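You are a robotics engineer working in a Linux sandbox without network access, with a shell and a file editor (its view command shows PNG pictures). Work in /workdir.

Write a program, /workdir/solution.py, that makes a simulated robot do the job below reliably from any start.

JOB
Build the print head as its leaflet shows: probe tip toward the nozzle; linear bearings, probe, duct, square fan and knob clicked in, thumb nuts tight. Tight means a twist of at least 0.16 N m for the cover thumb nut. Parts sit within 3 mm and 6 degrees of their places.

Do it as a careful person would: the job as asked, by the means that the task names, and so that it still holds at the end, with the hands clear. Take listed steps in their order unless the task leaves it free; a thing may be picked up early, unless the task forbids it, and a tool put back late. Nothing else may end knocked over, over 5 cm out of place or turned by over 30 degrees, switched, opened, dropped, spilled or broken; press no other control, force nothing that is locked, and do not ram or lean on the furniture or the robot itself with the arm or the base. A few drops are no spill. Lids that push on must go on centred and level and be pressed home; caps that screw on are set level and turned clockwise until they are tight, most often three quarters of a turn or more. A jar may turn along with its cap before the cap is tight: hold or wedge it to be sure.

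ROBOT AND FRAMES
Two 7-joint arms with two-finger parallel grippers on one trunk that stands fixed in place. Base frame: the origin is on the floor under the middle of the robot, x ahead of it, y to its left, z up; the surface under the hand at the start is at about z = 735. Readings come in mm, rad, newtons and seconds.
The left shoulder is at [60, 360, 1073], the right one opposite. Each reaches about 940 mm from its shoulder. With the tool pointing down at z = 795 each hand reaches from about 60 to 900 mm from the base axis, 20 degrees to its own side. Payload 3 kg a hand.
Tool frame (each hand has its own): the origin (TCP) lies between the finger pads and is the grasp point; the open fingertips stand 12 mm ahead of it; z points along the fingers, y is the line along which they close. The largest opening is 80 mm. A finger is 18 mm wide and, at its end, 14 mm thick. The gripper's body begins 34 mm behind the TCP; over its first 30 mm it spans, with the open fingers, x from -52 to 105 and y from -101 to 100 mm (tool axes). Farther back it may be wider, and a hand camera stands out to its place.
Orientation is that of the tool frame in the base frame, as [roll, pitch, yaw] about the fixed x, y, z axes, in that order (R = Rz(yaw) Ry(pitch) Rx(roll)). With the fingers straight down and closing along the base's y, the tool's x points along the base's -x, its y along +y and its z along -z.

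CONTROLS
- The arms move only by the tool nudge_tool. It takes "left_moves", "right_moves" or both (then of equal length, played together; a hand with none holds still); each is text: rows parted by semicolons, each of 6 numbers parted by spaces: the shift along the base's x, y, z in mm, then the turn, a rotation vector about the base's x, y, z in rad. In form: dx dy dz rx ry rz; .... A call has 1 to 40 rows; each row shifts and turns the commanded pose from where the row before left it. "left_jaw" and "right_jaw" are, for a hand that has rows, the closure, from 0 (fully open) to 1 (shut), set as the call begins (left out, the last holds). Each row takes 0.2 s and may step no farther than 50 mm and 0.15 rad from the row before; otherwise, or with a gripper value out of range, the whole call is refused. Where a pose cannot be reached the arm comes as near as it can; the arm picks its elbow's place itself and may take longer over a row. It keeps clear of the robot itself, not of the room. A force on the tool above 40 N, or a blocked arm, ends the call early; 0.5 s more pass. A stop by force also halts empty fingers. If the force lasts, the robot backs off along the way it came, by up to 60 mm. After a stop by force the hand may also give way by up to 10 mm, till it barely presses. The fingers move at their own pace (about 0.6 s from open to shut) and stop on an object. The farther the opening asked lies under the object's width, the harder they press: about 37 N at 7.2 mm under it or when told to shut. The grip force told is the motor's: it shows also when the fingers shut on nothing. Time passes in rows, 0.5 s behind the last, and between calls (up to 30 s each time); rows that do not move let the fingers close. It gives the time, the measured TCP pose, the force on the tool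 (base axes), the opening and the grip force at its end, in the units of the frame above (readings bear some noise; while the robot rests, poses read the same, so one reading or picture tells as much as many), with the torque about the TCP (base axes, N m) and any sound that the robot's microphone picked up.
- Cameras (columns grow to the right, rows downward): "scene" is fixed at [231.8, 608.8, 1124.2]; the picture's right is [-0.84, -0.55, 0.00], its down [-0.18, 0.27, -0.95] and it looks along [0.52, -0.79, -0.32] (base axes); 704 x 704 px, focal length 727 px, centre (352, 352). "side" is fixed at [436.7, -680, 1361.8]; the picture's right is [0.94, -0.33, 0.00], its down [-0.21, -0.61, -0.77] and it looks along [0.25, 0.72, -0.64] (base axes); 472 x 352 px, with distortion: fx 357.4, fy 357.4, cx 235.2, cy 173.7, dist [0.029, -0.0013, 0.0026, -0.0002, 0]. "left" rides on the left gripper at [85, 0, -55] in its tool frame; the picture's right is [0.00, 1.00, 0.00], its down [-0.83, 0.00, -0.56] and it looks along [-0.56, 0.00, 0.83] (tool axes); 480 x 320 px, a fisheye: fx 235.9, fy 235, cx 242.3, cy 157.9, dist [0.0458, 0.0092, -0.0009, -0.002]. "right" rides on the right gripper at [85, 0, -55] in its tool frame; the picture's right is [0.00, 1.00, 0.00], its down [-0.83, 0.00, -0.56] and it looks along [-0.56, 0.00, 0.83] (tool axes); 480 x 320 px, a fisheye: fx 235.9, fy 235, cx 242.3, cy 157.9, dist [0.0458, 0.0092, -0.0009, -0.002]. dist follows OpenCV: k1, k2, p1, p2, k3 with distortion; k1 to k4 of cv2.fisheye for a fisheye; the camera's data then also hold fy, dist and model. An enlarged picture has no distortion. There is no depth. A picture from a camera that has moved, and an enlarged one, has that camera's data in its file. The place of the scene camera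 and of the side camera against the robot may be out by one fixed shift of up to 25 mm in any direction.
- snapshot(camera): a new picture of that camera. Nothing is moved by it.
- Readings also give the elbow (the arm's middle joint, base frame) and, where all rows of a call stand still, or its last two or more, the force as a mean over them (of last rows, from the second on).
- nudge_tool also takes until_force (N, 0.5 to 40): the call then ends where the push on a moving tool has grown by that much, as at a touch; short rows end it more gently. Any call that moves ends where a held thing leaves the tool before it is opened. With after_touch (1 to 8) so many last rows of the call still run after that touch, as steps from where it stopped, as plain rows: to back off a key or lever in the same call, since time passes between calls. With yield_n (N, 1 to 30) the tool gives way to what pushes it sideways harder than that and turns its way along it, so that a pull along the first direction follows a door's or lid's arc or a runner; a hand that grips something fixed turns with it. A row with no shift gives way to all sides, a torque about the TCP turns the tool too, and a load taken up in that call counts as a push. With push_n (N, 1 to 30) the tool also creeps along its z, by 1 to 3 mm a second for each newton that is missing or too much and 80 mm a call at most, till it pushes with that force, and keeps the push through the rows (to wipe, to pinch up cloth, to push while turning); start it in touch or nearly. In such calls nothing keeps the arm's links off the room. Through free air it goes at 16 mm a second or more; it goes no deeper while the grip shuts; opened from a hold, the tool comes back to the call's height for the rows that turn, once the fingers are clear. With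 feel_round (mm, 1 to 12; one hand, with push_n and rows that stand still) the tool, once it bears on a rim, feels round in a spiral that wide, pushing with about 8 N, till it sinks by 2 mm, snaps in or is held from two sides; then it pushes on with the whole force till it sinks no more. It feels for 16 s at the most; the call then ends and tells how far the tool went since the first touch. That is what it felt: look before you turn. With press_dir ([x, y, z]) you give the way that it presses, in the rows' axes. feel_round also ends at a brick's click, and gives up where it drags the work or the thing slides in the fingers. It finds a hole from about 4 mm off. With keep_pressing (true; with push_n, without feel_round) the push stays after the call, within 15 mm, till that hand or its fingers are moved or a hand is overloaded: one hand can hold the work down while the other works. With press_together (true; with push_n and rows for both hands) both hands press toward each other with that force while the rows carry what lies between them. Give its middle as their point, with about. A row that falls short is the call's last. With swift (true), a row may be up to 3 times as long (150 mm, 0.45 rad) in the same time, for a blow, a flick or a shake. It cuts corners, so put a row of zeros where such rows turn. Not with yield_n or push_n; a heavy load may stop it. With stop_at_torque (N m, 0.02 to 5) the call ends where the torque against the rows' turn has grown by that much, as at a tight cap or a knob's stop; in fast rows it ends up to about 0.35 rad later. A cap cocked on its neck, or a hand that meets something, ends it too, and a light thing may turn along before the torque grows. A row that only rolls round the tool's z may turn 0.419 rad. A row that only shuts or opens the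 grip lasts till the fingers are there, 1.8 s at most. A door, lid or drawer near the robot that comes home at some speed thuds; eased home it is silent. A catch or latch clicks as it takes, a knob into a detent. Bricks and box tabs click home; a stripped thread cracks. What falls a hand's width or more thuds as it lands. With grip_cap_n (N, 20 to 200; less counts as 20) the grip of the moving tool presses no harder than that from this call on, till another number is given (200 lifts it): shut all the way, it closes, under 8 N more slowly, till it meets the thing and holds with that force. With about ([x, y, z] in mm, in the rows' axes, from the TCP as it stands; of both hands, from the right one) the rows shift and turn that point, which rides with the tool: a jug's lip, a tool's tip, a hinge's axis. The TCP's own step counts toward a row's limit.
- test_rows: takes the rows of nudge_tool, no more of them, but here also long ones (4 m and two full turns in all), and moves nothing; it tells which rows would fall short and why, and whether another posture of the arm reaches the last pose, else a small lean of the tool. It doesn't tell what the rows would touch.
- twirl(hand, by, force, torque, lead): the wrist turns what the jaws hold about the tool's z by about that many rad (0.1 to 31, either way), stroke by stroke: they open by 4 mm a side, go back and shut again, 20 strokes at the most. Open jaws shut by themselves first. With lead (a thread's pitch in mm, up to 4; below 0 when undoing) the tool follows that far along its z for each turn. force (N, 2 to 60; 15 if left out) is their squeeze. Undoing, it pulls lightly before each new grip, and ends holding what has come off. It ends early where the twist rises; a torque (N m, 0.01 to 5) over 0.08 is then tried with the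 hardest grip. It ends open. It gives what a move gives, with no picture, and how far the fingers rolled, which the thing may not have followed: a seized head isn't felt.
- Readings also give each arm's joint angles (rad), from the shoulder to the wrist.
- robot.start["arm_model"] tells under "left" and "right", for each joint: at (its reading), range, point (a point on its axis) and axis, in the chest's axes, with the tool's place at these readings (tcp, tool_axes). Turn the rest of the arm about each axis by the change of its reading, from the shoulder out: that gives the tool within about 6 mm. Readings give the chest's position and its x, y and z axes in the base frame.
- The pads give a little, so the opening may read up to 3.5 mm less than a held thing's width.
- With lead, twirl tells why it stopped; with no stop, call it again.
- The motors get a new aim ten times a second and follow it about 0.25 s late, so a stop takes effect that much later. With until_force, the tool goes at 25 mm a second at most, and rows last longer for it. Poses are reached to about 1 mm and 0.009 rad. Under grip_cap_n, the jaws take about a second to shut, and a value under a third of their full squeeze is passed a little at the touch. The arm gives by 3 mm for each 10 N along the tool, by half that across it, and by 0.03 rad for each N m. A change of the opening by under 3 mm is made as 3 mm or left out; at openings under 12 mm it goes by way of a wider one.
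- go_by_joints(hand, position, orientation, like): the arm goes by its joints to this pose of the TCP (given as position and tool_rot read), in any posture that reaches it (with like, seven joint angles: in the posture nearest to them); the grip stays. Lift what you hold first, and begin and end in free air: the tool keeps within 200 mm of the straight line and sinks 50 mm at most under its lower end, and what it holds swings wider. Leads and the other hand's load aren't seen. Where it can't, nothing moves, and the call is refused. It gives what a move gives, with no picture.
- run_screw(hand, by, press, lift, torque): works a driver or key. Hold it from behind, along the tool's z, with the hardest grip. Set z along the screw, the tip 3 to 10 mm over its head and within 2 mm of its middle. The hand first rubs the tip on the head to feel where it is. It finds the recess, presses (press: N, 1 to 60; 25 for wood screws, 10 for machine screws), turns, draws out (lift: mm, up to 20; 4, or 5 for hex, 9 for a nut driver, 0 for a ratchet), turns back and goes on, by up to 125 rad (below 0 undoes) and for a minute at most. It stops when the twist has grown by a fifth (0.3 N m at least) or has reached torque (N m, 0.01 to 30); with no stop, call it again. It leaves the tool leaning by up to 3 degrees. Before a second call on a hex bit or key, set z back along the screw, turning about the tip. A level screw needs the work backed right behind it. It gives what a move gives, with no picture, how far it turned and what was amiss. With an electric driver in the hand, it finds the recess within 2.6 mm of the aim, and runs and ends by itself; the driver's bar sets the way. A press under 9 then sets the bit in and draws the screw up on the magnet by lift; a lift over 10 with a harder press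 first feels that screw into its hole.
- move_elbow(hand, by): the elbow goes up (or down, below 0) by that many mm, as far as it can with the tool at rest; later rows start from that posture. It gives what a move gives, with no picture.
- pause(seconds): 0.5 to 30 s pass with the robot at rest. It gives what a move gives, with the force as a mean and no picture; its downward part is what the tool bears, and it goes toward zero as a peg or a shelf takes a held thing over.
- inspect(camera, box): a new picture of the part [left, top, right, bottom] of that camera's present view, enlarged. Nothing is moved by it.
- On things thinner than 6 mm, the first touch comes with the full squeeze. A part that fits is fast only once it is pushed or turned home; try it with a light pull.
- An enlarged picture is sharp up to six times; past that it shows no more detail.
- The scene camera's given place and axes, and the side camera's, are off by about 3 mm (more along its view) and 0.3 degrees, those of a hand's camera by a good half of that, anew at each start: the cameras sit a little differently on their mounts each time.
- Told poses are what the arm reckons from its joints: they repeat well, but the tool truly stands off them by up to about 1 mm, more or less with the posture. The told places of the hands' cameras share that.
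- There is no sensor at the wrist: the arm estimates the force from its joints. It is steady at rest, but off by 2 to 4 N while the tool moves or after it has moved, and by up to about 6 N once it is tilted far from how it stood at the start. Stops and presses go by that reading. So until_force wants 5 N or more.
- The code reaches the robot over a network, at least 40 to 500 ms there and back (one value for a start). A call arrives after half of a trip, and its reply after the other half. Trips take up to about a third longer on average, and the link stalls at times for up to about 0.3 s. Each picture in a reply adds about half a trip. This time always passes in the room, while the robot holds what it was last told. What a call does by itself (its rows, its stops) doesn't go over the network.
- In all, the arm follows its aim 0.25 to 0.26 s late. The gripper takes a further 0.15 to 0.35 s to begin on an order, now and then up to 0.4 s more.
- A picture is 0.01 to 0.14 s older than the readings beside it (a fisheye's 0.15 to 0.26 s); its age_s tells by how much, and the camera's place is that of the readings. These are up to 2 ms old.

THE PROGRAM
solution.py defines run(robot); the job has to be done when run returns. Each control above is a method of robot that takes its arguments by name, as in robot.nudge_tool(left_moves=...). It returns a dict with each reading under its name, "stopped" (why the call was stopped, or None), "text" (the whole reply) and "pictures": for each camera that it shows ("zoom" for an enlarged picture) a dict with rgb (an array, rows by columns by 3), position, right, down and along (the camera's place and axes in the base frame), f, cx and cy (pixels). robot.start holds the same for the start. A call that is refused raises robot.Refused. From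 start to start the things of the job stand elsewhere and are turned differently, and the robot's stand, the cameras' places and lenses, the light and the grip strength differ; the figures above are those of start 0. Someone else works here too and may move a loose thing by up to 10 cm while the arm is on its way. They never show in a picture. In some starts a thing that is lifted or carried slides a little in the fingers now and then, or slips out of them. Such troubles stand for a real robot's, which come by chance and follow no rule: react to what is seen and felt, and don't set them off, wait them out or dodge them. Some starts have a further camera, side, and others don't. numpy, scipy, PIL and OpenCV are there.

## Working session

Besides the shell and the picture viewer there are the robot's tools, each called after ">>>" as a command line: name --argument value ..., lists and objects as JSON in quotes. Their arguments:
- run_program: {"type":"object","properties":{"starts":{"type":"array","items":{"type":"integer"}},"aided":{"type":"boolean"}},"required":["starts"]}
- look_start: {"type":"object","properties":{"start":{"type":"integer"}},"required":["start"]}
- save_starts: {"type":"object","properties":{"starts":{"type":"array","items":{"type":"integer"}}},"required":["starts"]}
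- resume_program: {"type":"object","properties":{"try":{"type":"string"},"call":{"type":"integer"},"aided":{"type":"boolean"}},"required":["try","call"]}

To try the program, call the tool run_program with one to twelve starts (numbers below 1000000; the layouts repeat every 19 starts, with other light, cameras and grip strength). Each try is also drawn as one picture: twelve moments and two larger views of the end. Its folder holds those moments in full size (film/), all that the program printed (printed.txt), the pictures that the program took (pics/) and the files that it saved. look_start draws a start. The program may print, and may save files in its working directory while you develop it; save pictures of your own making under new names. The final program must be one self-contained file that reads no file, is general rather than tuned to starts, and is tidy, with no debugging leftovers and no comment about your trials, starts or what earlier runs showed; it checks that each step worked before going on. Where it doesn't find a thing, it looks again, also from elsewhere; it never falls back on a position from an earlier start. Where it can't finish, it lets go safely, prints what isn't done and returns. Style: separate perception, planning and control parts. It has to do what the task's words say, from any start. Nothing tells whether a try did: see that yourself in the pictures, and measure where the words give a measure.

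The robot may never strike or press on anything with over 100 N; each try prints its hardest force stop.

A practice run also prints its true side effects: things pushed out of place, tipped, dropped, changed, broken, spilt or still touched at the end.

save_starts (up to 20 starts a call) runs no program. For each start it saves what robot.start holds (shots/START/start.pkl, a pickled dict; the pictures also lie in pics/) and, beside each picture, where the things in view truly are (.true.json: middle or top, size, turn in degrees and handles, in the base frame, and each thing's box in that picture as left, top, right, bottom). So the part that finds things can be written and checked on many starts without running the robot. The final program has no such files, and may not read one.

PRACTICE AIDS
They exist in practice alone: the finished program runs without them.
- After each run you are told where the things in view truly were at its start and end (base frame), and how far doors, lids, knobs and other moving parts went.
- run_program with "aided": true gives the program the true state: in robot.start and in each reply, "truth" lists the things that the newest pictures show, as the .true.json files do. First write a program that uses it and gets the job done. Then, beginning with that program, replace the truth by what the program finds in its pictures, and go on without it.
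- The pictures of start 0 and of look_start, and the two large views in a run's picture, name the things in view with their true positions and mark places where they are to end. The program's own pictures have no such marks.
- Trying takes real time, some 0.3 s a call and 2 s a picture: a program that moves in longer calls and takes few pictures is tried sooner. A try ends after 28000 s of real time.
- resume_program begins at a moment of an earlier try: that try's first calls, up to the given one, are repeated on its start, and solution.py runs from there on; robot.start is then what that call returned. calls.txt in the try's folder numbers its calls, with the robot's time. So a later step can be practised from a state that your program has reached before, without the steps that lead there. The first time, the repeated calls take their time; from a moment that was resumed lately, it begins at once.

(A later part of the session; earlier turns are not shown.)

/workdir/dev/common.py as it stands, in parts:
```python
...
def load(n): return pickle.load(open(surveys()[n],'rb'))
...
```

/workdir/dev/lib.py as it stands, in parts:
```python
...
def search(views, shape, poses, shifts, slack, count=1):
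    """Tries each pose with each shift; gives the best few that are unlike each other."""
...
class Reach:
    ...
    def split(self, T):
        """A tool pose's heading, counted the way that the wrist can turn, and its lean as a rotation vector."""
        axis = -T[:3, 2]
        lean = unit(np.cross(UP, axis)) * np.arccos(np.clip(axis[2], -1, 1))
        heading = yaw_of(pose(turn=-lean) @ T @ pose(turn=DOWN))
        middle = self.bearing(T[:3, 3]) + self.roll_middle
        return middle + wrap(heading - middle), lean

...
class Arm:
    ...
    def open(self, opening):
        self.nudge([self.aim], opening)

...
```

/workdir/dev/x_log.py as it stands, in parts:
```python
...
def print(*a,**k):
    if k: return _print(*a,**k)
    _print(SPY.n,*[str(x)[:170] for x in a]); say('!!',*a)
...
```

>>> run_program --starts '[113,114,115,116,117,118,119,120,121,122,123,124]' --aided false

```text
start 113: the program ran to its end; ended at 1136 s after 731 calls; force stops 0; side effects: none; picture: runs/038_start113/film.png
truly, at the start (base frame, mm): head carriage middle [626.0, 69.0, 767.0], turned 93.0 degrees; extruder motor middle [388.0, 283.0, 763.0], turned 46.0 degrees; extruder body middle [455.0, 172.0, 744.0], turned 50.0 degrees; drive gear middle [501.0, -22.0, 742.0], turned -118.0 degrees; idler wheel middle [348.0, 209.0, 740.0], turned 65.0 degrees; extruder cover middle [359.0, 131.0, 738.0], turned 113.0 degrees; hot end middle [687.0, 233.0, 743.0], turned -66.0 degrees; round blower middle [746.0, -170.0, 742.0], turned 62.0 degrees; cover thumb nut middle [516.0, 277.0, 741.0], turned 13.0 degrees; cover thumb nut middle [475.0, 86.0, 741.0], turned 116.0 degrees; feed knob middle [491.0, -80.0, 740.0], turned -122.0 degrees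; square fan middle [442.0, -13.0, 740.0], turned 90.0 degrees; air duct middle [538.0, -41.0, 746.0], turned -98.0 degrees; bed probe middle [594.0, -111.0, 741.0], turned -11.0 degrees; linear bearing middle [644.0, -155.0, 742.0], turned -103.0 degrees; linear bearing middle [628.0, -202.0, 742.0], turned -92.0 degrees
truly, at the end (base frame, mm): head carriage middle [640.0, 63.0, 767.0], turned 78.0 degrees; extruder motor middle [617.0, 60.0, 769.0], turned -102.0 degrees; extruder body middle [617.0, 60.0, 774.0], turned 79.0 degrees; drive gear middle [617.0, 60.0, 774.0], turned 170.0 degrees; idler wheel middle [614.0, 43.0, 776.0], turned 54.0 degrees; extruder cover middle [617.0, 60.0, 786.0], turned 79.0 degrees; hot end middle [669.0, 41.0, 773.0], turned 79.0 degrees; round blower middle [678.0, 91.0, 748.0], turned 78.0 degrees; cover thumb nut middle [609.0, 19.0, 796.0], turned -50.0 degrees; cover thumb nut middle [626.0, 101.0, 796.0], turned 96.0 degrees; feed knob middle [617.0, 60.0, 796.0], turned -74.0 degrees; square fan middle [657.0, 44.0, 787.0], turned 168.0 degrees; air duct middle [707.0, 63.0, 753.0], turned 78.0 degrees; bed probe middle [665.0, 6.0, 755.0], turned -101.0 degrees; linear bearing middle [571.0, 39.0, 748.0], turned -102.0 degrees; linear bearing middle [583.0, 98.0, 748.0], turned -102.0 degrees
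Trying again: the probe is not where it was seen
Trying again: the probe did not go in as it was held
Trying again: the right hand fell short
Trying again: the blower slid in the fingers
The print head is built.

start 114: the program ran to its end; ended at 1335 s after 751 calls; force stops 0; side effects: none; picture: runs/038_start114/film.png
truly, at the start (base frame, mm): head carriage middle [772.0, -65.0, 767.0], turned -89.0 degrees; extruder motor middle [667.0, 136.0, 763.0], turned -132.0 degrees; extruder body middle [540.0, 48.0, 744.0], turned 159.0 degrees; drive gear middle [651.0, 78.0, 742.0], turned 97.0 degrees; idler wheel middle [573.0, 120.0, 740.0], turned 176.0 degrees; extruder cover middle [802.0, 244.0, 738.0], turned 32.0 degrees; hot end middle [536.0, -344.0, 743.0], turned -14.0 degrees; round blower middle [720.0, -280.0, 742.0], turned 45.0 degrees; cover thumb nut middle [651.0, -151.0, 741.0], turned 43.0 degrees; cover thumb nut middle [647.0, 243.0, 741.0], turned 88.0 degrees; feed knob middle [732.0, 81.0, 740.0], turned 45.0 degrees; square fan middle [716.0, -190.0, 740.0], turned 3.0 degrees; air duct middle [623.0, -67.0, 746.0], turned -85.0 degrees; bed probe middle [614.0, -318.0, 741.0], turned 33.0 degrees; linear bearing middle [625.0, -2.0, 742.0], turned -132.0 degrees; linear bearing middle [501.0, -62.0, 742.0], turned -1.0 degrees
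truly, at the end (base frame, mm): head carriage middle [666.0, -30.0, 767.0], turned -138.0 degrees; extruder motor middle [687.0, -41.0, 769.0], turned 132.0 degrees; extruder body middle [686.0, -41.0, 774.0], turned -138.0 degrees; drive gear middle [687.0, -41.0, 774.0], turned 50.0 degrees; idler wheel middle [699.0, -29.0, 776.0], turned -89.0 degrees; extruder cover middle [687.0, -40.0, 786.0], turned -138.0 degrees; hot end middle [656.0, 5.0, 773.0], turned -137.0 degrees; round blower middle [619.0, -30.0, 748.0], turned -138.0 degrees; cover thumb nut middle [656.0, -69.0, 796.0], turned -60.0 degrees; cover thumb nut middle [718.0, -12.0, 796.0], turned -47.0 degrees; feed knob middle [687.0, -41.0, 796.0], turned 70.0 degrees; square fan middle [664.0, -4.0, 787.0], turned 132.0 degrees; air duct middle [612.0, 11.0, 753.0], turned -137.0 degrees; bed probe middle [679.0, 31.0, 755.0], turned -137.0 degrees; linear bearing middle [736.0, -50.0, 748.0], turned -138.0 degrees; linear bearing middle [692.0, -91.0, 748.0], turned 43.0 degrees
Trying again: the right hand stopped in row 5 (right hand): the held thing left the tool; the commanded pose is now the measured one
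Trying again: the extruder body slid in the fingers
The print head is built.

start 115: the program ran to its end; ended at 1472 s after 857 calls; force stops 0; side effects: none; picture: runs/038_start115/film.png
truly, at the start (base frame, mm): head carriage middle [554.0, 3.0, 767.0], turned -166.0 degrees; extruder motor middle [562.0, 244.0, 763.0], turned 95.0 degrees; extruder body middle [725.0, 222.0, 744.0], turned 79.0 degrees; drive gear middle [675.0, -88.0, 742.0], turned -151.0 degrees; idler wheel middle [401.0, 45.0, 740.0], turned -19.0 degrees; extruder cover middle [444.0, 239.0, 738.0], turned 77.0 degrees; hot end middle [683.0, 86.0, 743.0], turned 16.0 degrees; round blower middle [636.0, -209.0, 742.0], turned -4.0 degrees; cover thumb nut middle [528.0, -123.0, 741.0], turned -118.0 degrees; cover thumb nut middle [436.0, -54.0, 741.0], turned -180.0 degrees; feed knob middle [619.0, 186.0, 740.0], turned -78.0 degrees; square fan middle [737.0, -208.0, 740.0], turned -74.0 degrees; air duct middle [624.0, -124.0, 746.0], turned -65.0 degrees; bed probe middle [570.0, -300.0, 741.0], turned -56.0 degrees; linear bearing middle [591.0, 125.0, 742.0], turned 124.0 degrees; linear bearing middle [741.0, 3.0, 742.0], turned 92.0 degrees
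truly, at the end (base frame, mm): head carriage middle [556.0, 9.0, 767.0], turned -176.0 degrees; extruder motor middle [565.0, -13.0, 769.0], turned 94.0 degrees; extruder body middle [565.0, -13.0, 774.0], turned -176.0 degrees; drive gear middle [566.0, -13.0, 774.0], turned -97.0 degrees; idler wheel middle [582.0, -12.0, 776.0], turned -155.0 degrees; extruder cover middle [565.0, -13.0, 786.0], turned -177.0 degrees; hot end middle [570.0, 43.0, 773.0], turned -176.0 degrees; round blower middle [519.0, 38.0, 748.0], turned -176.0 degrees; cover thumb nut middle [523.0, -15.0, 796.0], turned -150.0 degrees; cover thumb nut middle [607.0, -10.0, 796.0], turned 173.0 degrees; feed knob middle [565.0, -13.0, 796.0], turned -115.0 degrees; square fan middle [571.0, 30.0, 787.0], turned -86.0 degrees; air duct middle [539.0, 74.0, 753.0], turned -177.0 degrees; bed probe middle [605.0, 48.0, 755.0], turned -178.0 degrees; linear bearing middle [598.0, -52.0, 748.0], turned -177.0 degrees; linear bearing middle [538.0, -56.0, 748.0], turned 4.0 degrees
Trying again: the probe slipped out of the fingers
Trying again: the bearing lay too cramped to be held properly
Trying again: the left hand stopped in row 2 (left hand): the held thing left the tool; the commanded pose is now the measured one
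Trying again: the drive gear is not in its seat
Trying again: the cover slid in the fingers
The print head is built.

start 116: the program ran to its end; ended at 1013 s after 600 calls; force stops 0; side effects: none; picture: runs/038_start116/film.png
truly, at the start (base frame, mm): head carriage middle [598.0, -91.0, 767.0], turned -89.0 degrees; extruder motor middle [720.0, -14.0, 763.0], turned 89.0 degrees; extruder body middle [601.0, 177.0, 744.0], turned 67.0 degrees; drive gear middle [416.0, 71.0, 742.0], turned -76.0 degrees; idler wheel middle [504.0, 12.0, 740.0], turned 134.0 degrees; extruder cover middle [442.0, 149.0, 738.0], turned 80.0 degrees; hot end middle [629.0, -227.0, 743.0], turned 47.0 degrees; round blower middle [588.0, -426.0, 742.0], turned -90.0 degrees; cover thumb nut middle [430.0, -48.0, 741.0], turned 96.0 degrees; cover thumb nut middle [568.0, 10.0, 741.0], turned 116.0 degrees; feed knob middle [487.0, -50.0, 740.0], turned -3.0 degrees; square fan middle [743.0, -259.0, 740.0], turned 139.0 degrees; air duct middle [544.0, -256.0, 746.0], turned -65.0 degrees; bed probe middle [630.0, -282.0, 741.0], turned -83.0 degrees; linear bearing middle [397.0, -392.0, 742.0], turned 20.0 degrees; linear bearing middle [397.0, -183.0, 743.0], turned 70.0 degrees
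truly, at the end (base frame, mm): head carriage middle [602.0, -92.0, 767.0], turned -87.0 degrees; extruder motor middle [624.0, -83.0, 769.0], turned 93.0 degrees; extruder body middle [624.0, -83.0, 774.0], turned -87.0 degrees; drive gear middle [624.0, -83.0, 774.0], turned -24.0 degrees; idler wheel middle [623.0, -66.0, 776.0], turned 177.0 degrees; extruder cover middle [624.0, -83.0, 786.0], turned 93.0 degrees; hot end middle [568.0, -77.0, 773.0], turned -87.0 degrees; round blower middle [573.0, -128.0, 748.0], turned -87.0 degrees; cover thumb nut middle [622.0, -41.0, 796.0], turned 49.0 degrees; cover thumb nut middle [626.0, -125.0, 796.0], turned 132.0 degrees; feed knob middle [624.0, -83.0, 796.0], turned 59.0 degrees; square fan middle [582.0, -77.0, 787.0], turned 3.0 degrees; air duct middle [537.0, -108.0, 753.0], turned -87.0 degrees; bed probe middle [564.0, -42.0, 755.0], turned -87.0 degrees; linear bearing middle [666.0, -111.0, 748.0], turned -87.0 degrees; linear bearing middle [664.0, -51.0, 748.0], turned 92.0 degrees
The print head is built.

start 117: the program ran to its end; ended at 1052 s after 734 calls; force stops 0; side effects: none; picture: runs/038_start117/film.png
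truly, at the start (base frame, mm): head carriage middle [512.0, -9.0, 767.0], turned -9.0 degrees; extruder motor middle [706.0, 107.0, 763.0], turned 159.0 degrees; extruder body middle [643.0, 238.0, 744.0], turned -82.0 degrees; drive gear middle [461.0, 212.0, 742.0], turned 27.0 degrees; idler wheel middle [550.0, -150.0, 740.0], turned -160.0 degrees; extruder cover middle [527.0, 197.0, 738.0], turned 119.0 degrees; hot end middle [676.0, 18.0, 743.0], turned -3.0 degrees; round blower middle [611.0, -307.0, 742.0], turned -21.0 degrees; cover thumb nut middle [391.0, 206.0, 741.0], turned 53.0 degrees; cover thumb nut middle [369.0, -69.0, 741.0], turned -125.0 degrees; feed knob middle [396.0, -123.0, 740.0], turned -140.0 degrees; square fan middle [696.0, -165.0, 740.0], turned 27.0 degrees; air duct middle [488.0, -207.0, 746.0], turned -70.0 degrees; bed probe middle [511.0, -343.0, 741.0], turned -164.0 degrees; linear bearing middle [627.0, -106.0, 742.0], turned -108.0 degrees; linear bearing middle [387.0, 63.0, 742.0], turned 145.0 degrees
truly, at the end (base frame, mm): head carriage middle [511.0, -16.0, 767.0], turned -24.0 degrees; extruder motor middle [513.0, 7.0, 769.0], turned 66.0 degrees; extruder body middle [513.0, 7.0, 774.0], turned -24.0 degrees; drive gear middle [513.0, 7.0, 774.0], turned 124.0 degrees; idler wheel middle [497.0, 14.0, 776.0], turned 176.0 degrees; extruder cover middle [513.0, 7.0, 786.0], turned 156.0 degrees; hot end middle [483.0, -40.0, 773.0], turned -24.0 degrees; round blower middle [530.0, -59.0, 748.0], turned -24.0 degrees; cover thumb nut middle [551.0, -10.0, 796.0], turned 143.0 degrees; cover thumb nut middle [474.0, 24.0, 796.0], turned 173.0 degrees; feed knob middle [513.0, 7.0, 796.0], turned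 -162.0 degrees; square fan middle [488.0, -28.0, 787.0], turned 66.0 degrees; air duct middle [496.0, -82.0, 753.0], turned -23.0 degrees; bed probe middle [450.0, -29.0, 755.0], turned -23.0 degrees; linear bearing middle [502.0, 57.0, 748.0], turned -24.0 degrees; linear bearing middle [557.0, 32.0, 748.0], turned 156.0 degrees
Trying again: the carriage is not where it was
The print head is built.

start 118: the program ran to its end; ended at 1545 s after 839 calls; force stops 0; side effects: none; picture: runs/038_start118/film.png
truly, at the start (base frame, mm): head carriage middle [484.0, -4.0, 767.0], turned -93.0 degrees; extruder motor middle [507.0, 172.0, 763.0], turned 69.0 degrees; extruder body middle [516.0, 261.0, 744.0], turned 164.0 degrees; drive gear middle [560.0, 123.0, 742.0], turned 178.0 degrees; idler wheel middle [354.0, 19.0, 740.0], turned 5.0 degrees; extruder cover middle [378.0, 221.0, 738.0], turned -46.0 degrees; hot end middle [622.0, -9.0, 743.0], turned 104.0 degrees; round blower middle [583.0, -194.0, 742.0], turned 97.0 degrees; cover thumb nut middle [607.0, 188.0, 741.0], turned 125.0 degrees; cover thumb nut middle [603.0, 77.0, 741.0], turned 120.0 degrees; feed knob middle [362.0, -314.0, 740.0], turned 47.0 degrees; square fan middle [504.0, -288.0, 740.0], turned 157.0 degrees; air duct middle [444.0, -146.0, 746.0], turned -62.0 degrees; bed probe middle [341.0, -84.0, 741.0], turned -109.0 degrees; linear bearing middle [298.0, -254.0, 742.0], turned -5.0 degrees; linear bearing middle [303.0, 30.0, 742.0], turned -54.0 degrees
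truly, at the end (base frame, mm): head carriage middle [476.0, 4.0, 767.0], turned -110.0 degrees; extruder motor middle [499.0, 4.0, 769.0], turned 70.0 degrees; extruder body middle [499.0, 4.0, 774.0], turned -110.0 degrees; drive gear middle [499.0, 4.0, 774.0], turned 28.0 degrees; idler wheel middle [505.0, 20.0, 776.0], turned -85.0 degrees; extruder cover middle [499.0, 4.0, 786.0], turned -110.0 degrees; hot end middle [450.0, 30.0, 773.0], turned -109.0 degrees; round blower middle [435.0, -19.0, 748.0], turned -110.0 degrees; cover thumb nut middle [513.0, 43.0, 796.0], turned 91.0 degrees; cover thumb nut middle [485.0, -36.0, 796.0], turned 9.0 degrees; feed knob middle [499.0, 4.0, 796.0], turned -3.0 degrees; square fan middle [462.0, 25.0, 787.0], turned -110.0 degrees; air duct middle [409.0, 14.0, 753.0], turned -109.0 degrees; bed probe middle [459.0, 64.0, 755.0], turned -110.0 degrees; linear bearing middle [528.0, -38.0, 748.0], turned 70.0 degrees; linear bearing middle [548.0, 18.0, 748.0], turned -110.0 degrees
Trying again: the right hand stopped in row 4 (right hand): the held thing left the tool; the commanded pose is now the measured one
Trying again: the left hand stopped in row 16 (left hand): the held thing left the tool; the commanded pose is now the measured one
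Trying again: the left hand stopped in row 11 (left hand): the held thing left the tool; the commanded pose is now the measured one
Trying again: the knob slid in the fingers
The print head is built.

start 119: the program ran to its end; ended at 1169 s after 666 calls; force stops 0; side effects: none; picture: runs/038_start119/film.png
truly, at the start (base frame, mm): head carriage middle [542.0, 83.0, 767.0], turned -99.0 degrees; extruder motor middle [629.0, 269.0, 763.0], turned 138.0 degrees; extruder body middle [535.0, 238.0, 744.0], turned 107.0 degrees; drive gear middle [367.0, -10.0, 742.0], turned 65.0 degrees; idler wheel middle [641.0, -26.0, 740.0], turned -12.0 degrees; extruder cover middle [412.0, 294.0, 738.0], turned -60.0 degrees; hot end middle [507.0, -46.0, 743.0], turned 53.0 degrees; round blower middle [615.0, -79.0, 742.0], turned -83.0 degrees; cover thumb nut middle [388.0, 160.0, 741.0], turned 94.0 degrees; cover thumb nut middle [395.0, 36.0, 741.0], turned -117.0 degrees; feed knob middle [347.0, 132.0, 740.0], turned 97.0 degrees; square fan middle [560.0, -235.0, 740.0], turned 172.0 degrees; air duct middle [501.0, -114.0, 746.0], turned -70.0 degrees; bed probe middle [507.0, -196.0, 741.0], turned -177.0 degrees; linear bearing middle [634.0, -142.0, 742.0], turned 70.0 degrees; linear bearing middle [335.0, -60.0, 742.0], turned -25.0 degrees
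truly, at the end (base frame, mm): head carriage middle [542.0, 86.0, 767.0], turned -108.0 degrees; extruder motor middle [565.0, 87.0, 769.0], turned -18.0 degrees; extruder body middle [565.0, 87.0, 774.0], turned -108.0 degrees; drive gear middle [565.0, 87.0, 774.0], turned 136.0 degrees; idler wheel middle [570.0, 103.0, 776.0], turned 90.0 degrees; extruder cover middle [565.0, 87.0, 786.0], turned 72.0 degrees; hot end middle [515.0, 112.0, 773.0], turned -108.0 degrees; round blower middle [501.0, 63.0, 748.0], turned -108.0 degrees; cover thumb nut middle [578.0, 127.0, 796.0], turned -27.0 degrees; cover thumb nut middle [552.0, 47.0, 796.0], turned -116.0 degrees; feed knob middle [565.0, 87.0, 796.0], turned -161.0 degrees; square fan middle [528.0, 108.0, 787.0], turned -108.0 degrees; air duct middle [475.0, 95.0, 753.0], turned -108.0 degrees; bed probe middle [523.0, 146.0, 755.0], turned -108.0 degrees; linear bearing middle [595.0, 46.0, 748.0], turned 71.0 degrees; linear bearing middle [613.0, 103.0, 748.0], turned -108.0 degrees
The print head is built.

start 120: the program ran to its end; ended at 929 s after 605 calls; force stops 0; side effects: none; picture: runs/038_start120/film.png
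truly, at the start (base frame, mm): head carriage middle [596.0, -30.0, 767.0], turned 108.0 degrees; extruder motor middle [401.0, 284.0, 763.0], turned 152.0 degrees; extruder body middle [502.0, 293.0, 744.0], turned 96.0 degrees; drive gear middle [387.0, 139.0, 742.0], turned -90.0 degrees; idler wheel middle [434.0, 79.0, 740.0], turned 5.0 degrees; extruder cover middle [632.0, 158.0, 738.0], turned -28.0 degrees; hot end middle [752.0, -239.0, 743.0], turned 37.0 degrees; round blower middle [383.0, -22.0, 742.0], turned -102.0 degrees; cover thumb nut middle [589.0, 297.0, 741.0], turned 49.0 degrees; cover thumb nut middle [455.0, 192.0, 741.0], turned -27.0 degrees; feed knob middle [359.0, 63.0, 740.0], turned 175.0 degrees; square fan middle [500.0, -246.0, 740.0], turned -70.0 degrees; air duct middle [460.0, -72.0, 746.0], turned -89.0 degrees; bed probe middle [675.0, -294.0, 741.0], turned -29.0 degrees; linear bearing middle [536.0, 85.0, 742.0], turned 81.0 degrees; linear bearing middle [456.0, 130.0, 742.0], turned 24.0 degrees
truly, at the end (base frame, mm): head carriage middle [606.0, -37.0, 767.0], turned 102.0 degrees; extruder motor middle [586.0, -50.0, 769.0], turned -78.0 degrees; extruder body middle [586.0, -49.0, 774.0], turned 102.0 degrees; drive gear middle [586.0, -50.0, 774.0], turned -9.0 degrees; idler wheel middle [589.0, -66.0, 776.0], turned 89.0 degrees; extruder cover middle [586.0, -49.0, 786.0], turned -78.0 degrees; hot end middle [641.0, -46.0, 773.0], turned 102.0 degrees; round blower middle [629.0, 3.0, 748.0], turned 102.0 degrees; cover thumb nut middle [577.0, -8.0, 796.0], turned -62.0 degrees; cover thumb nut middle [595.0, -91.0, 796.0], turned -98.0 degrees; feed knob middle [586.0, -50.0, 796.0], turned 37.0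 degrees; square fan middle [629.0, -49.0, 787.0], turned -78.0 degrees; air duct middle [668.0, -11.0, 753.0], turned 102.0 degrees; bed probe middle [651.0, -80.0, 755.0], turned 102.0 degrees; linear bearing middle [540.0, -29.0, 748.0], turned -78.0 degrees; linear bearing middle [552.0, -87.0, 748.0], turned -78.0 degrees
The print head is built.

start 121: the program ran to its end; ended at 1292 s after 756 calls; force stops 0; side effects: none; picture: runs/038_start121/film.png
truly, at the start (base frame, mm): head carriage middle [480.0, -29.0, 767.0], turned 5.0 degrees; extruder motor middle [641.0, 36.0, 763.0], turned 63.0 degrees; extruder body middle [700.0, 138.0, 744.0], turned -121.0 degrees; drive gear middle [654.0, -24.0, 742.0], turned -126.0 degrees; idler wheel middle [596.0, -259.0, 740.0], turned -28.0 degrees; extruder cover middle [423.0, 143.0, 738.0], turned -48.0 degrees; hot end middle [447.0, -417.0, 743.0], turned 6.0 degrees; round blower middle [441.0, -291.0, 742.0], turned -79.0 degrees; cover thumb nut middle [601.0, -53.0, 741.0], turned 171.0 degrees; cover thumb nut middle [346.0, 105.0, 741.0], turned -29.0 degrees; feed knob middle [476.0, -142.0, 740.0], turned -179.0 degrees; square fan middle [514.0, -217.0, 740.0], turned -54.0 degrees; air duct middle [334.0, -147.0, 746.0], turned -111.0 degrees; bed probe middle [304.0, -56.0, 741.0], turned 1.0 degrees; linear bearing middle [283.0, -345.0, 742.0], turned 88.0 degrees; linear bearing middle [432.0, -361.0, 742.0], turned 177.0 degrees
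truly, at the end (base frame, mm): head carriage middle [469.0, -36.0, 767.0], turned -31.0 degrees; extruder motor middle [474.0, -13.0, 769.0], turned 59.0 degrees; extruder body middle [474.0, -14.0, 774.0], turned -31.0 degrees; drive gear middle [474.0, -13.0, 774.0], turned -117.0 degrees; idler wheel middle [459.0, -5.0, 776.0], turned -87.0 degrees; extruder cover middle [474.0, -13.0, 786.0], turned 149.0 degrees; hot end middle [438.0, -56.0, 773.0], turned -31.0 degrees; round blower middle [483.0, -81.0, 748.0], turned -31.0 degrees; cover thumb nut middle [510.0, -35.0, 796.0], turned 148.0 degrees; cover thumb nut middle [438.0, 8.0, 796.0], turned -70.0 degrees; feed knob middle [474.0, -13.0, 796.0], turned 162.0 degrees; square fan middle [445.0, -45.0, 787.0], turned -31.0 degrees; air duct middle [446.0, -99.0, 753.0], turned -32.0 degrees; bed probe middle [407.0, -41.0, 755.0], turned -32.0 degrees; linear bearing middle [469.0, 37.0, 748.0], turned -31.0 degrees; linear bearing middle [521.0, 6.0, 748.0], turned 148.0 degrees
Trying again: the right hand stopped in row 3 (right hand): the held thing left the tool; the commanded pose is now the measured one
Trying again: the bearing lay too cramped to be held properly
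Trying again: the blower slid in the fingers
Trying again: the left hand stopped in row 1 (left hand): the held thing left the tool; the commanded pose is now the measured one
Trying again: the left hand stopped in row 2 (left hand): the held thing left the tool; the commanded pose is now the measured one
The print head is built.

start 122: the program ran to its end; ended at 1063 s after 695 calls; force stops 0; side effects: none; picture: runs/038_start122/film.png
truly, at the start (base frame, mm): head carriage middle [492.0, 32.0, 767.0], turned 6.0 degrees; extruder motor middle [667.0, 165.0, 763.0], turned -27.0 degrees; extruder body middle [530.0, 231.0, 744.0], turned -141.0 degrees; drive gear middle [377.0, 263.0, 742.0], turned 9.0 degrees; idler wheel middle [411.0, 171.0, 740.0], turned 147.0 degrees; extruder cover middle [332.0, -5.0, 738.0], turned -38.0 degrees; hot end middle [575.0, -181.0, 743.0], turned -165.0 degrees; round blower middle [550.0, -296.0, 742.0], turned 45.0 degrees; cover thumb nut middle [448.0, 268.0, 741.0], turned 119.0 degrees; cover thumb nut middle [382.0, -79.0, 741.0], turned 166.0 degrees; feed knob middle [298.0, -215.0, 740.0], turned -56.0 degrees; square fan middle [389.0, -324.0, 740.0], turned -143.0 degrees; air duct middle [476.0, -186.0, 746.0], turned -88.0 degrees; bed probe middle [285.0, -154.0, 741.0], turned 125.0 degrees; linear bearing middle [676.0, -121.0, 742.0], turned 143.0 degrees; linear bearing middle [474.0, -346.0, 742.0], turned 147.0 degrees
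truly, at the end (base frame, mm): head carriage middle [491.0, 35.0, 767.0], turned -3.0 degrees; extruder motor middle [485.0, 58.0, 769.0], turned -93.0 degrees; extruder body middle [484.0, 57.0, 774.0], turned -3.0 degrees; drive gear middle [485.0, 58.0, 774.0], turned 2.0 degrees; idler wheel middle [467.0, 58.0, 776.0], turned 1.0 degrees; extruder cover middle [484.0, 57.0, 786.0], turned 177.0 degrees; hot end middle [473.0, 3.0, 773.0], turned -4.0 degrees; round blower middle [524.0, 2.0, 748.0], turned -3.0 degrees; cover thumb nut middle [442.0, 60.0, 796.0], turned -67.0 degrees; cover thumb nut middle [526.0, 55.0, 796.0], turned 150.0 degrees; feed knob middle [485.0, 58.0, 796.0], turned 19.0 degrees; square fan middle [474.0, 16.0, 787.0], turned 177.0 degrees; air duct middle [500.0, -32.0, 753.0], turned -3.0 degrees; bed probe middle [438.0, 2.0, 755.0], turned -3.0 degrees; linear bearing middle [457.0, 100.0, 748.0], turned 177.0 degrees; linear bearing middle [517.0, 97.0, 748.0], turned 177.0 degrees
Trying again: the bearing slid in the fingers
Trying again: the right hand stopped in row 1 (right hand): the held thing left the tool; the commanded pose is now the measured one
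Trying again: the hot end slid in the fingers
The print head is built.

start 123: the program ran to its end; ended at 1307 s after 703 calls; force stops 0; side effects: none; picture: runs/038_start123/film.png
truly, at the start (base frame, mm): head carriage middle [530.0, -11.0, 767.0], turned -66.0 degrees; extruder motor middle [644.0, -148.0, 763.0], turned -85.0 degrees; extruder body middle [603.0, 153.0, 744.0], turned 6.0 degrees; drive gear middle [477.0, 113.0, 742.0], turned -135.0 degrees; idler wheel middle [483.0, 165.0, 740.0], turned -141.0 degrees; extruder cover middle [398.0, 189.0, 738.0], turned -121.0 degrees; hot end middle [496.0, -177.0, 743.0], turned 18.0 degrees; round blower middle [526.0, -320.0, 742.0], turned 64.0 degrees; cover thumb nut middle [380.0, 74.0, 741.0], turned -1.0 degrees; cover thumb nut middle [460.0, -339.0, 741.0], turned -127.0 degrees; feed knob middle [327.0, 145.0, 740.0], turned -30.0 degrees; square fan middle [585.0, -222.0, 740.0], turned 178.0 degrees; air duct middle [431.0, -178.0, 746.0], turned -101.0 degrees; bed probe middle [497.0, -256.0, 741.0], turned 70.0 degrees; linear bearing middle [298.0, -92.0, 742.0], turned 50.0 degrees; linear bearing middle [392.0, -395.0, 742.0], turned -106.0 degrees
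truly, at the end (base frame, mm): head carriage middle [531.0, -6.0, 767.0], turned -74.0 degrees; extruder motor middle [550.0, 7.0, 769.0], turned 16.0 degrees; extruder body middle [549.0, 8.0, 774.0], turned -74.0 degrees; drive gear middle [550.0, 7.0, 774.0], turned -119.0 degrees; idler wheel middle [545.0, 24.0, 776.0], turned -78.0 degrees; extruder cover middle [549.0, 8.0, 786.0], turned -74.0 degrees; hot end middle [494.0, 0.0, 773.0], turned -74.0 degrees; round blower middle [510.0, -48.0, 748.0], turned -74.0 degrees; cover thumb nut middle [538.0, 48.0, 796.0], turned -108.0 degrees; cover thumb nut middle [561.0, -33.0, 796.0], turned -115.0 degrees; feed knob middle [550.0, 7.0, 796.0], turned 24.0 degrees; square fan middle [507.0, 4.0, 787.0], turned 106.0 degrees; air duct middle [471.0, -37.0, 753.0], turned -74.0 degrees; bed probe middle [482.0, 33.0, 755.0], turned -74.0 degrees; linear bearing middle [581.0, 48.0, 748.0], turned -74.0 degrees; linear bearing middle [597.0, -10.0, 748.0], turned -75.0 degrees
Trying again: the hot end slid in the fingers
Trying again: the left hand stopped in row 4 (left hand): the held thing left the tool; the commanded pose is now the measured one
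Trying again: the left hand stopped in row 3 (left hand): the held thing left the tool; the commanded pose is now the measured one
The print head is built.

start 124: the program ran to its end; ended at 2140 s after 1193 calls; force stops 0; side effects: none; picture: runs/038_start124/film.png
truly, at the start (base frame, mm): head carriage middle [521.0, -99.0, 767.0], turned -93.0 degrees; extruder motor middle [593.0, -244.0, 763.0], turned -173.0 degrees; extruder body middle [415.0, 64.0, 744.0], turned -20.0 degrees; drive gear middle [387.0, -77.0, 742.0], turned -4.0 degrees; idler wheel middle [674.0, -8.0, 740.0], turned 165.0 degrees; extruder cover middle [600.0, 56.0, 738.0], turned -165.0 degrees; hot end middle [489.0, -355.0, 743.0], turned -166.0 degrees; round blower middle [415.0, -419.0, 742.0], turned -69.0 degrees; cover thumb nut middle [451.0, 162.0, 741.0], turned 138.0 degrees; cover thumb nut middle [378.0, 139.0, 741.0], turned 141.0 degrees; feed knob middle [665.0, -123.0, 740.0], turned 81.0 degrees; square fan middle [675.0, -297.0, 740.0], turned 151.0 degrees; air duct middle [470.0, -238.0, 746.0], turned -82.0 degrees; bed probe middle [356.0, -197.0, 741.0], turned -54.0 degrees; linear bearing middle [355.0, -110.0, 742.0], turned -97.0 degrees; linear bearing middle [554.0, -434.0, 742.0], turned -16.0 degrees
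truly, at the end (base frame, mm): head carriage middle [522.0, -98.0, 767.0], turned -93.0 degrees; extruder motor middle [593.0, -244.0, 763.0], turned -173.0 degrees; extruder body middle [415.0, 64.0, 744.0], turned -20.0 degrees; drive gear middle [387.0, -77.0, 742.0], turned -4.0 degrees; idler wheel middle [674.0, -8.0, 740.0], turned 165.0 degrees; extruder cover middle [600.0, 56.0, 738.0], turned -165.0 degrees; hot end middle [489.0, -355.0, 743.0], turned -166.0 degrees; round blower middle [415.0, -419.0, 742.0], turned -69.0 degrees; cover thumb nut middle [451.0, 162.0, 741.0], turned 138.0 degrees; cover thumb nut middle [378.0, 139.0, 741.0], turned 141.0 degrees; feed knob middle [665.0, -123.0, 740.0], turned 81.0 degrees; square fan middle [675.0, -297.0, 740.0], turned 151.0 degrees; air duct middle [470.0, -238.0, 746.0], turned -82.0 degrees; bed probe middle [489.0, -45.0, 755.0], turned -93.0 degrees; linear bearing middle [587.0, -64.0, 748.0], turned 87.0 degrees; linear bearing middle [532.0, -359.0, 747.0], turned -150.0 degrees
Trying again: the right hand stopped in row 2 (right hand): the held thing left the tool; the commanded pose is now the measured one
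Trying again: the right hand stopped in row 17 (right hand): the held thing left the tool; the commanded pose is now the measured one
Trying again: the fingers missed the bearing
Trying again: no bearing was found
Trying again: no bearing was found
Trying again: no bearing was found
Trying again: no bearing was found
Trying again: no bearing was found
Trying again: no bearing was found
Trying again: no bearing was found
Trying again: no bearing was found
Trying again: no bearing was found
Trying again: no bearing was found
Trying again: no bearing was found
Gave up: no bearing was found
Not mounted: bearing, duct, blower, hot end, motor, extruder body, idler wheel, drive gear, cover, thumb nut, thumb nut, knob, square fan
```

```bash
cd /workdir; cd runs/038_start124; python3 - <<'EOF'
import json,glob,re,numpy as np
calls={int(l.split()[0]):l.strip() for l in open('calls.txt') if l[0].isdigit()}
ps=sorted(glob.glob('pics/*_zoom.json'),key=lambda p:int(re.search(r'(\d+)_zoom',p).group(1)))
for p in ps[22:75]:
    d=json.load(open(p)); pos=np.array(d['position']); R=np.array([d['right'],d['down'],d['along']]).T
    ray=R@np.array([(240-d['cx'])/d['f'],(240-d['cy'])/d['f'],1]); pt=pos+ray*(745-pos[2])/ray[2]
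    print(p[5:8],pt[:2].round(),'r',round(240/d['f']*np.linalg.norm(pt-pos)),'camz',round(pos[2]),end=' | ')
    if ps.index(p)%3==0: print()
EOF
```

```text
074 [476. 203.] r 143 camz 1085 | 078 [307. 204.] r 143 camz 1098 | 082 [ 362. -194.] r 44 camz 912 | 
085 [ 361. -196.] r 32 camz 821 | 092 [402. -41.] r 83 camz 881 | 093 [446. -44.] r 152 camz 881 | 
095 [479. -46.] r 94 camz 831 | 096 [460. -44.] r 52 camz 831 | 105 [496. -47.] r 87 camz 880 | 
112 [490. -46.] r 82 camz 880 | 119 [ 359. -111.] r 36 camz 908 | 123 [ 360. -110.] r 22 camz 813 | 
131 [ 520. -102.] r 251 camz 1100 | 134 [ 357. -110.] r 146 camz 1022 | 136 [ 357. -109.] r 146 camz 1022 | 
139 [ 354. -112.] r 146 camz 1078 | 142 [ 351. -110.] r 56 camz 1015 | 144 [ 358. -113.] r 57 camz 1016 | 
147 [ 355. -112.] r 57 camz 1070 | 152 [ 362. -108.] r 35 camz 908 | 156 [ 360. -111.] r 22 camz 811 | 
162 [721. -70.] r 63 camz 874 | 163 [648. -69.] r 160 camz 874 | 165 [587. -64.] r 85 camz 819 | 
166 [611. -64.] r 33 camz 819 | 176 [579. -64.] r 78 camz 870 | 183 [ 559. -425.] r 36 camz 896 | 
186 [ 556. -428.] r 22 camz 799 | 196 [ 520. -101.] r 250 camz 1099 | 198 [ 565. -328.] r 146 camz 1023 | 
201 [ 566. -327.] r 146 camz 1022 | 203 [ 561. -328.] r 146 camz 1078 | 206 [ 537. -363.] r 59 camz 1027 | 
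208 [ 537. -357.] r 59 camz 1027 | 212 [ 531. -359.] r 59 camz 1082 | 215 [ 705. -390.] r 70 camz 1080 | 
217 [ 697. -320.] r 70 camz 1080 | 220 [ 688. -357.] r 68 camz 1135 | 224 [ 543. -374.] r 64 camz 1051 | 
226 [ 541. -338.] r 64 camz 1050 | 229 [ 524. -358.] r 63 camz 1105 | 233 [ 477. -367.] r 58 camz 1021 | 
235 [ 477. -367.] r 58 camz 1021 | 238 [ 476. -367.] r 58 camz 1075 | 246 [ 520. -100.] r 250 camz 1098 | 
248 [ 487. -368.] r 147 camz 1023 | 250 [ 488. -366.] r 146 camz 1022 | 254 [ 483. -368.] r 146 camz 1078 | 
256 [ 533. -362.] r 59 camz 1026 | 258 [ 534. -355.] r 59 camz 1027 | 261 [ 528. -359.] r 59 camz 1082 | 
265 [ 537. -377.] r 64 camz 1050 | 267 [ 533. -343.] r 64 camz 1050 | 
```

```bash
cd /workdir; cat src/32_find.py
```

```text
GREYS = ('metal', 'black', 'white')


@dataclass(eq=False)
class Sighting:
    """A part, where it was seen and how well it matched."""
    kind: Kind
    pose: np.ndarray
    score: float = 0.0
    views: int = 1

    @property
    def middle(self):
        return apply(self.pose, self.kind.shape.middle)

    @property
    def trust(self):
        """Colour and size make a match more telling."""
        return self.score + 0.3 * (self.kind.cue != 'metal') + 0.005 * self.kind.shape.radius + 0.3 * (1 - 1 / self.views)

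    @property
    def is_sure(self):
        """Whether it has been seen well, and from two sides, so that it is no mere picture of a part."""
        return self.views > 1 and self.score > (0.72 if self.kind.cue == 'metal' else 0.6 if self.kind.cue == 'white' else 0.45)

    @property
    def cue_spot(self):
        return apply(self.pose, cue_of(self.kind)[0])

    def covers(self, points, margin=0.0):
        """Which points lie over the part's outline."""
        local = apply(inverse(self.pose), points)[..., :2]
        return np.all((local > self.kind.shape.low[:2] - margin) & (local < self.kind.shape.high[:2] + margin), axis=-1)


@lru_cache(maxsize=None)
def cue_of(kind):
    """The middle of a part's telling colour and the area that it covers, seen from above."""
    points = kind.shape.face_points[kind.shape.face_colours == kind.cue]
    return points.mean(0), ConvexHull(points[:, :2]).volume


def spots(view, kind):
    """Points where a patch of about the part's colour and size shows."""
    middle, area = cue_of(kind)
    level = TABLE_Z + middle[2]
    cue = view.colours[kind.cue]
    if kind.cue == 'metal':
        blur = 0.6 * np.sqrt(area / np.pi) * view.scale_at(view.on_level(view.centre, level)) / 2
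        small = cv2.resize(cue * view.relief, None, fx=0.5, fy=0.5, interpolation=cv2.INTER_AREA)
        blobs = cv2.GaussianBlur(small, (0, 0), blur) - cv2.GaussianBlur(small, (0, 0), 2.5 * blur)
        peaks = (blobs > 0.09) & (blobs == cv2.dilate(blobs, np.ones((int(2 * blur) * 2 + 1,) * 2)))
        return list(view.on_level(2 * np.argwhere(peaks)[:, ::-1] + 0.5, level))
    mask = (cue > 0.5) & (view.relief < 0.6) if kind.cue == 'white' else cue > 0.5
    outlines, _ = cv2.findContours(cv2.morphologyEx(np.uint8(mask), cv2.MORPH_OPEN, np.ones((3, 3))), cv2.RETR_LIST, cv2.CHAIN_APPROX_SIMPLE)
    patches = [cv2.moments(np.float32(view.on_level(outline[:, 0], level)[:, :2])) for outline in outlines if len(outline) > 3]
    return [np.array([m['m10'] / m['m00'], m['m01'] / m['m00'], level]) for m in patches if 0.4 * area < m['m00'] < 1.6 * area + 200]


def bare_round(view, points):
    """How much bare table shows round the outline of these points."""
    pixels = view.project(points)
    outward = unit(circle(1.0, sides=48))
    outline = pixels[np.argmax(outward @ pixels.T, axis=1)]
    ring = np.concatenate([outline + outward * gap * view.scale_at(points[0]) for gap in (5, 9)])
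    ring = ring[view.shows(view.on_level(ring, TABLE_Z))]
    return float(sample(view.colours['table'], ring[None]).mean()) if len(ring) else 0.0


def sightings(view, kind):
    """Everything in a view that may be this part, lying on the table."""
    middle, _ = cue_of(kind)
    room = lay(circle(np.linalg.norm(kind.shape.corners - middle, axis=1).max()), 0)
    found = [sight(view, kind, spot) for spot in spots(view, kind) if bare_round(view, spot + room) > 0.6]
    for part in found:
        outline = apply(part.pose, kind.shape.corners)
        part.score *= bare_round(view, outline) * view.shows(outline).mean()
    return found


def along_streaks(views, shape, T):
    """Turns a lying rod until it runs along the streaks of light on it."""
    turns = sorted(np.linspace(-0.25, 0.25, 51), key=abs)
    return T @ level_pose(yaw=turns[np.argmax(sum(streakiness(view, shape, T, 0.15, turns) for view in views))])


def fit_lying(views, kind, T, slack, height_spread=0.01):
    """Fits the pose of a part that lies level."""
    reaches = (2.5 * slack, 1.5 * slack, slack)
    T = refine(views, kind.shape, T, (3, 3, height_spread, 1e-4, 1e-4, 0.1 if kind.turns else 1e-4), reaches=reaches)
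    if kind.shape.axis:
        T = refine(views, kind.shape, along_streaks(views, kind.shape, T), (3, 3, height_spread, 1e-4, 1e-4, 1e-4), reaches=reaches)
    return T


def sight(view, kind, spot, reach=None):
    """The best pose on the table for a part whose telling colour is near `spot`."""
    shape, (middle, _) = kind.shape, cue_of(kind)
    slack = 0.5 + shape.radius / 50
    reach = reach or 4 + shape.radius / 4
    poses = [level_pose(*spot[:2], TABLE_Z, yaw) @ level_pose(*-middle[:2]) for yaw in kind.yaws(3 * slack / shape.radius)]
    found = [fit_lying([view], kind, T, slack) for T in search([view], shape, poses, shift_grid(reach, 1.2 * slack), slack, 3)]
    best = max(found, key=lambda T: score(view, shape, T) * bare_round(view, apply(T, shape.corners)))
    return Sighting(kind, best, score(view, shape, best))


def fit_closely(high, low, kind, T):
    """Fits a lying part, which the high view shows at T, to a close view from the side as well."""
    T = search([low], kind.shape, [T], shift_grid(2.4, 0.3), 0.3)[0]
    return fit_lying([high, low], kind, T, 0.5, 0.2 if kind.shape.axis else 0.7)


def sight_carriage(view, kind, near):
    """The carriage, with what is built on it, where the most teal shows round a point."""
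    pixels = np.argwhere(view.colours['teal'][::3, ::3] > 0.5)[:, ::-1] * 3
    points = view.on_level(pixels, TABLE_Z + 8)
    for radius in (170, 130, 110, 110, 110):
        close = points[np.linalg.norm((points - near)[:, :2], axis=1) < radius]
        if len(close) < 30:
            return Sighting(kind, pose(near))
        near = np.append(cv2.minAreaRect(np.float32(close[:, :2]))[0], TABLE_Z) if radius < 130 else close.mean(0)
    return sight(view, kind, near)


def fit_flat(views, shape, T):
    T = refine(views, shape, T, (2, 2, 1, 1e-4, 1e-4, 0.02))
    return level_pose(*T[:3, 3], yaw_of(T))


def fit_swivelled(view, shape, T, pivot):
    """The pose of a thing that may have been turned a little, clockwise, about an upright axis through the pivot."""
    poses = [turned_about(pivot, -turn * UP) @ T for turn in np.arange(0, 0.37, 0.03)]
    return fit_flat([view], shape, search([view], shape, poses, shift_grid(3, 1), 1.2)[0])


def fit_held(view, kind, grip, tool, held):
    """A held part's pose in the tool's frame, which is `held` unless it has slid, and how well that matches.

    One view tells little of the distance, so a small miss is put down to the height at which the part was gripped.
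    """
    shape = kind.shape
    swivel = 0.05 if grip.width < 6 else 0.01 if kind.turns else 1e-4
    kept = refine([view], shape, tool @ held, (0.05, 0.7, 0.7, 0.01, 0.02, swivel), tool)
    slack = 0.3 + shape.radius / 70
    poses = [tool @ pose(turn=(0, pitch, 0)) @ held for pitch in np.linspace(-0.3, 0.3, 13)]
    slid = [refine([view], shape, T, (1, 0.7, 1, 0.01, 0.03, swivel), tool)
            for T in search([view], shape, poses, shift_grid(10, 1.3 * slack, tool[:3, [0, 2]].T), slack, 2)]
    scores = [score(view, shape, T) for T in [kept] + slid]
    best = np.argmax(scores) if max(scores) > scores[0] + 0.12 else 0
    return inverse(tool) @ ([kept] + slid)[best], scores[best]


def fit_seated(views, kind, target):
    """The pose of a part that should be at the target."""
    T = refine(views, kind.shape, target, (0.4, 0.4, 2, 0.02, 0.02, 0.02 if kind.turns else 1e-4), reaches=(3, 2, 1.4, 1.0, 0.7, 0.5))
    return Sighting(kind, T, min(score(view, kind.shape, T) for view in views))


def offset_along(view, shape, target):
    """How far a rod lies from the target along its axis; 0 if it does not show there."""
    offsets = np.arange(-8, 8.1, 0.25)
    axis = target[:3, :3] @ shape.axis
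    T = search([view], shape, [shifted(target, aside * np.cross(UP, axis)) for aside in (-0.4, 0, 0.4)], np.outer(offsets, axis), 0.4)[0]
    return (T - target)[:3, 3] @ axis if score(view, shape, T) > 0.6 else 0.0


def strange_spots(views, kind, known, place, count=4):
    """Points round a place at which all views show a patch of a part's colour where none of the known things has it."""
    grid = np.array([shift_grid(130, 3) + (*place[:2], TABLE_Z + height) for height in np.arange(4, 76, 3)])
    alike = GREYS if kind.cue in GREYS else (kind.cue,)
    merit = np.ones(grid.shape[:2])
    for view in views:
        cue = view.colours[kind.cue].copy()
        for points in (apply(T, points) for shape, T in known for points, colour in shape.solids if colour in alike):
            cv2.fillConvexPoly(cue, cv2.convexHull(np.int32(view.project(points))), 0)
        cue = cv2.erode(cue, np.ones((7, 7))) * view.relief if kind.cue == 'metal' else cv2.morphologyEx(cue, cv2.MORPH_OPEN, np.ones((5, 5)))
        blur = 0.6 * np.sqrt(cue_of(kind)[1] / np.pi) * view.scale_at(grid[0].mean(0))
        blobs = np.maximum(cv2.GaussianBlur(cue, (0, 0), blur) - cv2.GaussianBlur(cue, (0, 0), 3 * blur), 0)
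        merit *= sample(np.pad(blobs, 1), view.project(grid) + 1) + 0.03
    found = []
    while len(found) < count and merit.max() > 0.08 ** len(views):
        found.append(grid.reshape(-1, 3)[merit.argmax()])
        merit[np.linalg.norm(grid - found[-1], axis=2) < kind.shape.radius + 10] = 0
    return found


def top_shows(views, kind, T):
    """From -1 to 1, whether the views bear out which side is the top: a fan has a light hub there, and the gear its teeth."""
    votes, weights = [0.0], [0.1]
    for view in views:
        facing = unit(apply(inverse(T), view.camera[:3, 3]) - kind.shape.middle)
        if kind.cue == 'black':
            hub = lay(circle(3, sides=8), kind.shape.high[2] * (facing[2] > 0))
            votes.append(np.sign(facing[2]) * (1 - 2 * view.mean_at(view.colours['black'], apply(T, hub))))
            weights.append(abs(facing[2]))
        elif kind is GEAR:
            ring = circle(7, sides=120)
            halves = [prism(ring[ring @ unit(facing[:2]) > 4], low, low + 2) for low in (9.5, 2.5)]
            upper, lower = (view.mean_at(view.relief, apply(T, half)) for half in halves)
            votes.append((upper - lower) / (upper + lower + 0.1))
            weights.append(1 - facing[2] ** 2)
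    return np.average(votes, weights=weights)


def sight_fallen(views, kind, spot):
    """The best pose, however tilted, for a part whose telling colour is at `spot`."""
    shape, (middle, _) = kind.shape, cue_of(kind)
    cube = np.array(list(itertools.product(range(-2, 3), repeat=3)))

    def sunk(T):
        return max(0.0, TABLE_Z - 1 - apply(T, shape.corners)[:, 2].min())

    def merit(part):
        edges = sum(len(view.edges_of(shape, part.pose)[0]) for view in views)
        return part.score + 0.2 * np.log(1 + edges) + 0.02 * part.pose[2, 2] + 0.3 * top_shows(views, kind, part.pose) - 0.04 * sunk(part.pose)

    def best_of(poses):
        fits = [kind.righted(refine(views, shape, T, (2, 2, 2, 0.1, 0.1, 0.1), pose(apply(T, shape.middle)))) for T in poses]
        found = [Sighting(kind, T, np.mean(sorted(score(view, shape, T) for view in views)[1:]), len(views)) for T in fits]
        return max(found, key=merit)

    def narrowed(poses, stages):
        for step, count in stages:
            slack = 0.4 + step * shape.radius / 6
            best = search(views, shape, [shifted(T, sunk(T) * UP) for T in poses], 1.5 * slack * cube, slack, count)
            poses = [T @ turned_about(shape.middle, turn * step / 3) for T in best for turn in cube[np.abs(cube).max(1) < 2]]
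        return best

    tumbled = [pose(spot) @ turn @ pose(-middle) for turn in kind.tumbles(0.4)]
    level = [level_pose(*spot, yaw) @ pose(-middle) for yaw in kind.yaws(0.1)]
    T = best_of(narrowed(tumbled, ((0.4, 24), (0.2, 12), (0.1, 6))) + narrowed(level, ((0.5, 4), (0.2, 3), (0.1, 2)))).pose
    overturned = [T @ turned_about(middle, np.pi * axis) for axis in unit(lay(circle(1, sides=120)[:60], 0))]
    return best_of([T] + narrowed(overturned, ((0.3, 4), (0.2, 3), (0.1, 2))))


def fine_pattern(view):
    """Three layers: where the picture shows the room, its fine detail at an even contrast, and where it shows bare table."""
    pixels = np.stack(np.meshgrid(*(np.arange(2, side, 4) for side in view.size)), -1)
    free = view.shows(view.camera[:3, 3] + 400 * view.rays(pixels.reshape(-1, 2))).reshape(pixels.shape[:2])
    free &= np.linalg.norm((pixels - view.centre) / view.size, axis=2) < 0.6
    free = cv2.resize(cv2.erode(np.uint8(free), np.ones((5, 5))), tuple(view.size))
    grey = np.log(view.image.mean(2) + 5)
    fine = grey - cv2.GaussianBlur(grey, (0, 0), 3)
    fine /= np.sqrt(cv2.GaussianBlur(fine ** 2, (0, 0), 4) + (3 * np.median(np.abs(fine))) ** 2 + 1e-6)
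    return np.dstack([free, fine * free, view.colours['table'] * free]).astype(np.float32)


def clutter_in(views, centre):
    """Points on whatever stands on the table, each at the height at which wide views from many places agree."""
    patterns = [fine_pattern(view) for view in views]
    grid = np.stack(np.meshgrid(np.arange(-360, 400, 20), np.arange(-560, 560, 20)), -1) + centre[:2]

    def layers_at(height):
        points = np.insert(grid, 2, TABLE_Z + height, axis=2)
        maps = [cv2.resize(np.float32(view.project(points)), None, fx=10, fy=10) for view in views]
        return np.moveaxis([sample(pattern, pixels) for pattern, pixels in zip(patterns, maps)], 3, 0)

    def agreement(height):
        shown, fine, _ = layers_at(height)
        pairs = np.maximum(shown.sum(0) * (shown.sum(0) - 1), 9)
        return cv2.GaussianBlur((fine.sum(0) ** 2 - (fine ** 2).sum(0)) / pairs, (0, 0), 2.5)[::3, ::3]

    heights = np.arange(0, 280, 4.0)
    match = np.array([agreement(height).ravel() for height in heights])
    best, height = match.max(0), heights[match.argmax(0)]
    places = cv2.resize(grid, None, fx=10, fy=10)[::3, ::3].reshape(-1, 2)
    height[(best < 0.22) | outshone(views, np.c_[places, TABLE_Z + height], best)] = 0
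    shown, _, table = layers_at(0).sum(1)[:, ::3, ::3].reshape(3, -1)
    return np.c_[places, TABLE_Z + height][table <= np.where(height > 12, 0.9, 0.15) * shown]


def outshone(views, points, merits):
    """Which points have, in most views, a much better one on their line of sight."""
    votes = np.zeros(len(points))
    for view in views:
        shown = view.shows(points)
        columns, rows = view.project(points[shown]).round().astype(int).T
        best = np.zeros(view.size[::-1], np.float32)
        np.maximum.at(best, (rows, columns), merits[shown])
        votes[shown] += np.sign(cv2.dilate(best, np.ones((5, 5)))[rows, columns] - 1.25 * merits[shown])
    return votes >= 0
```

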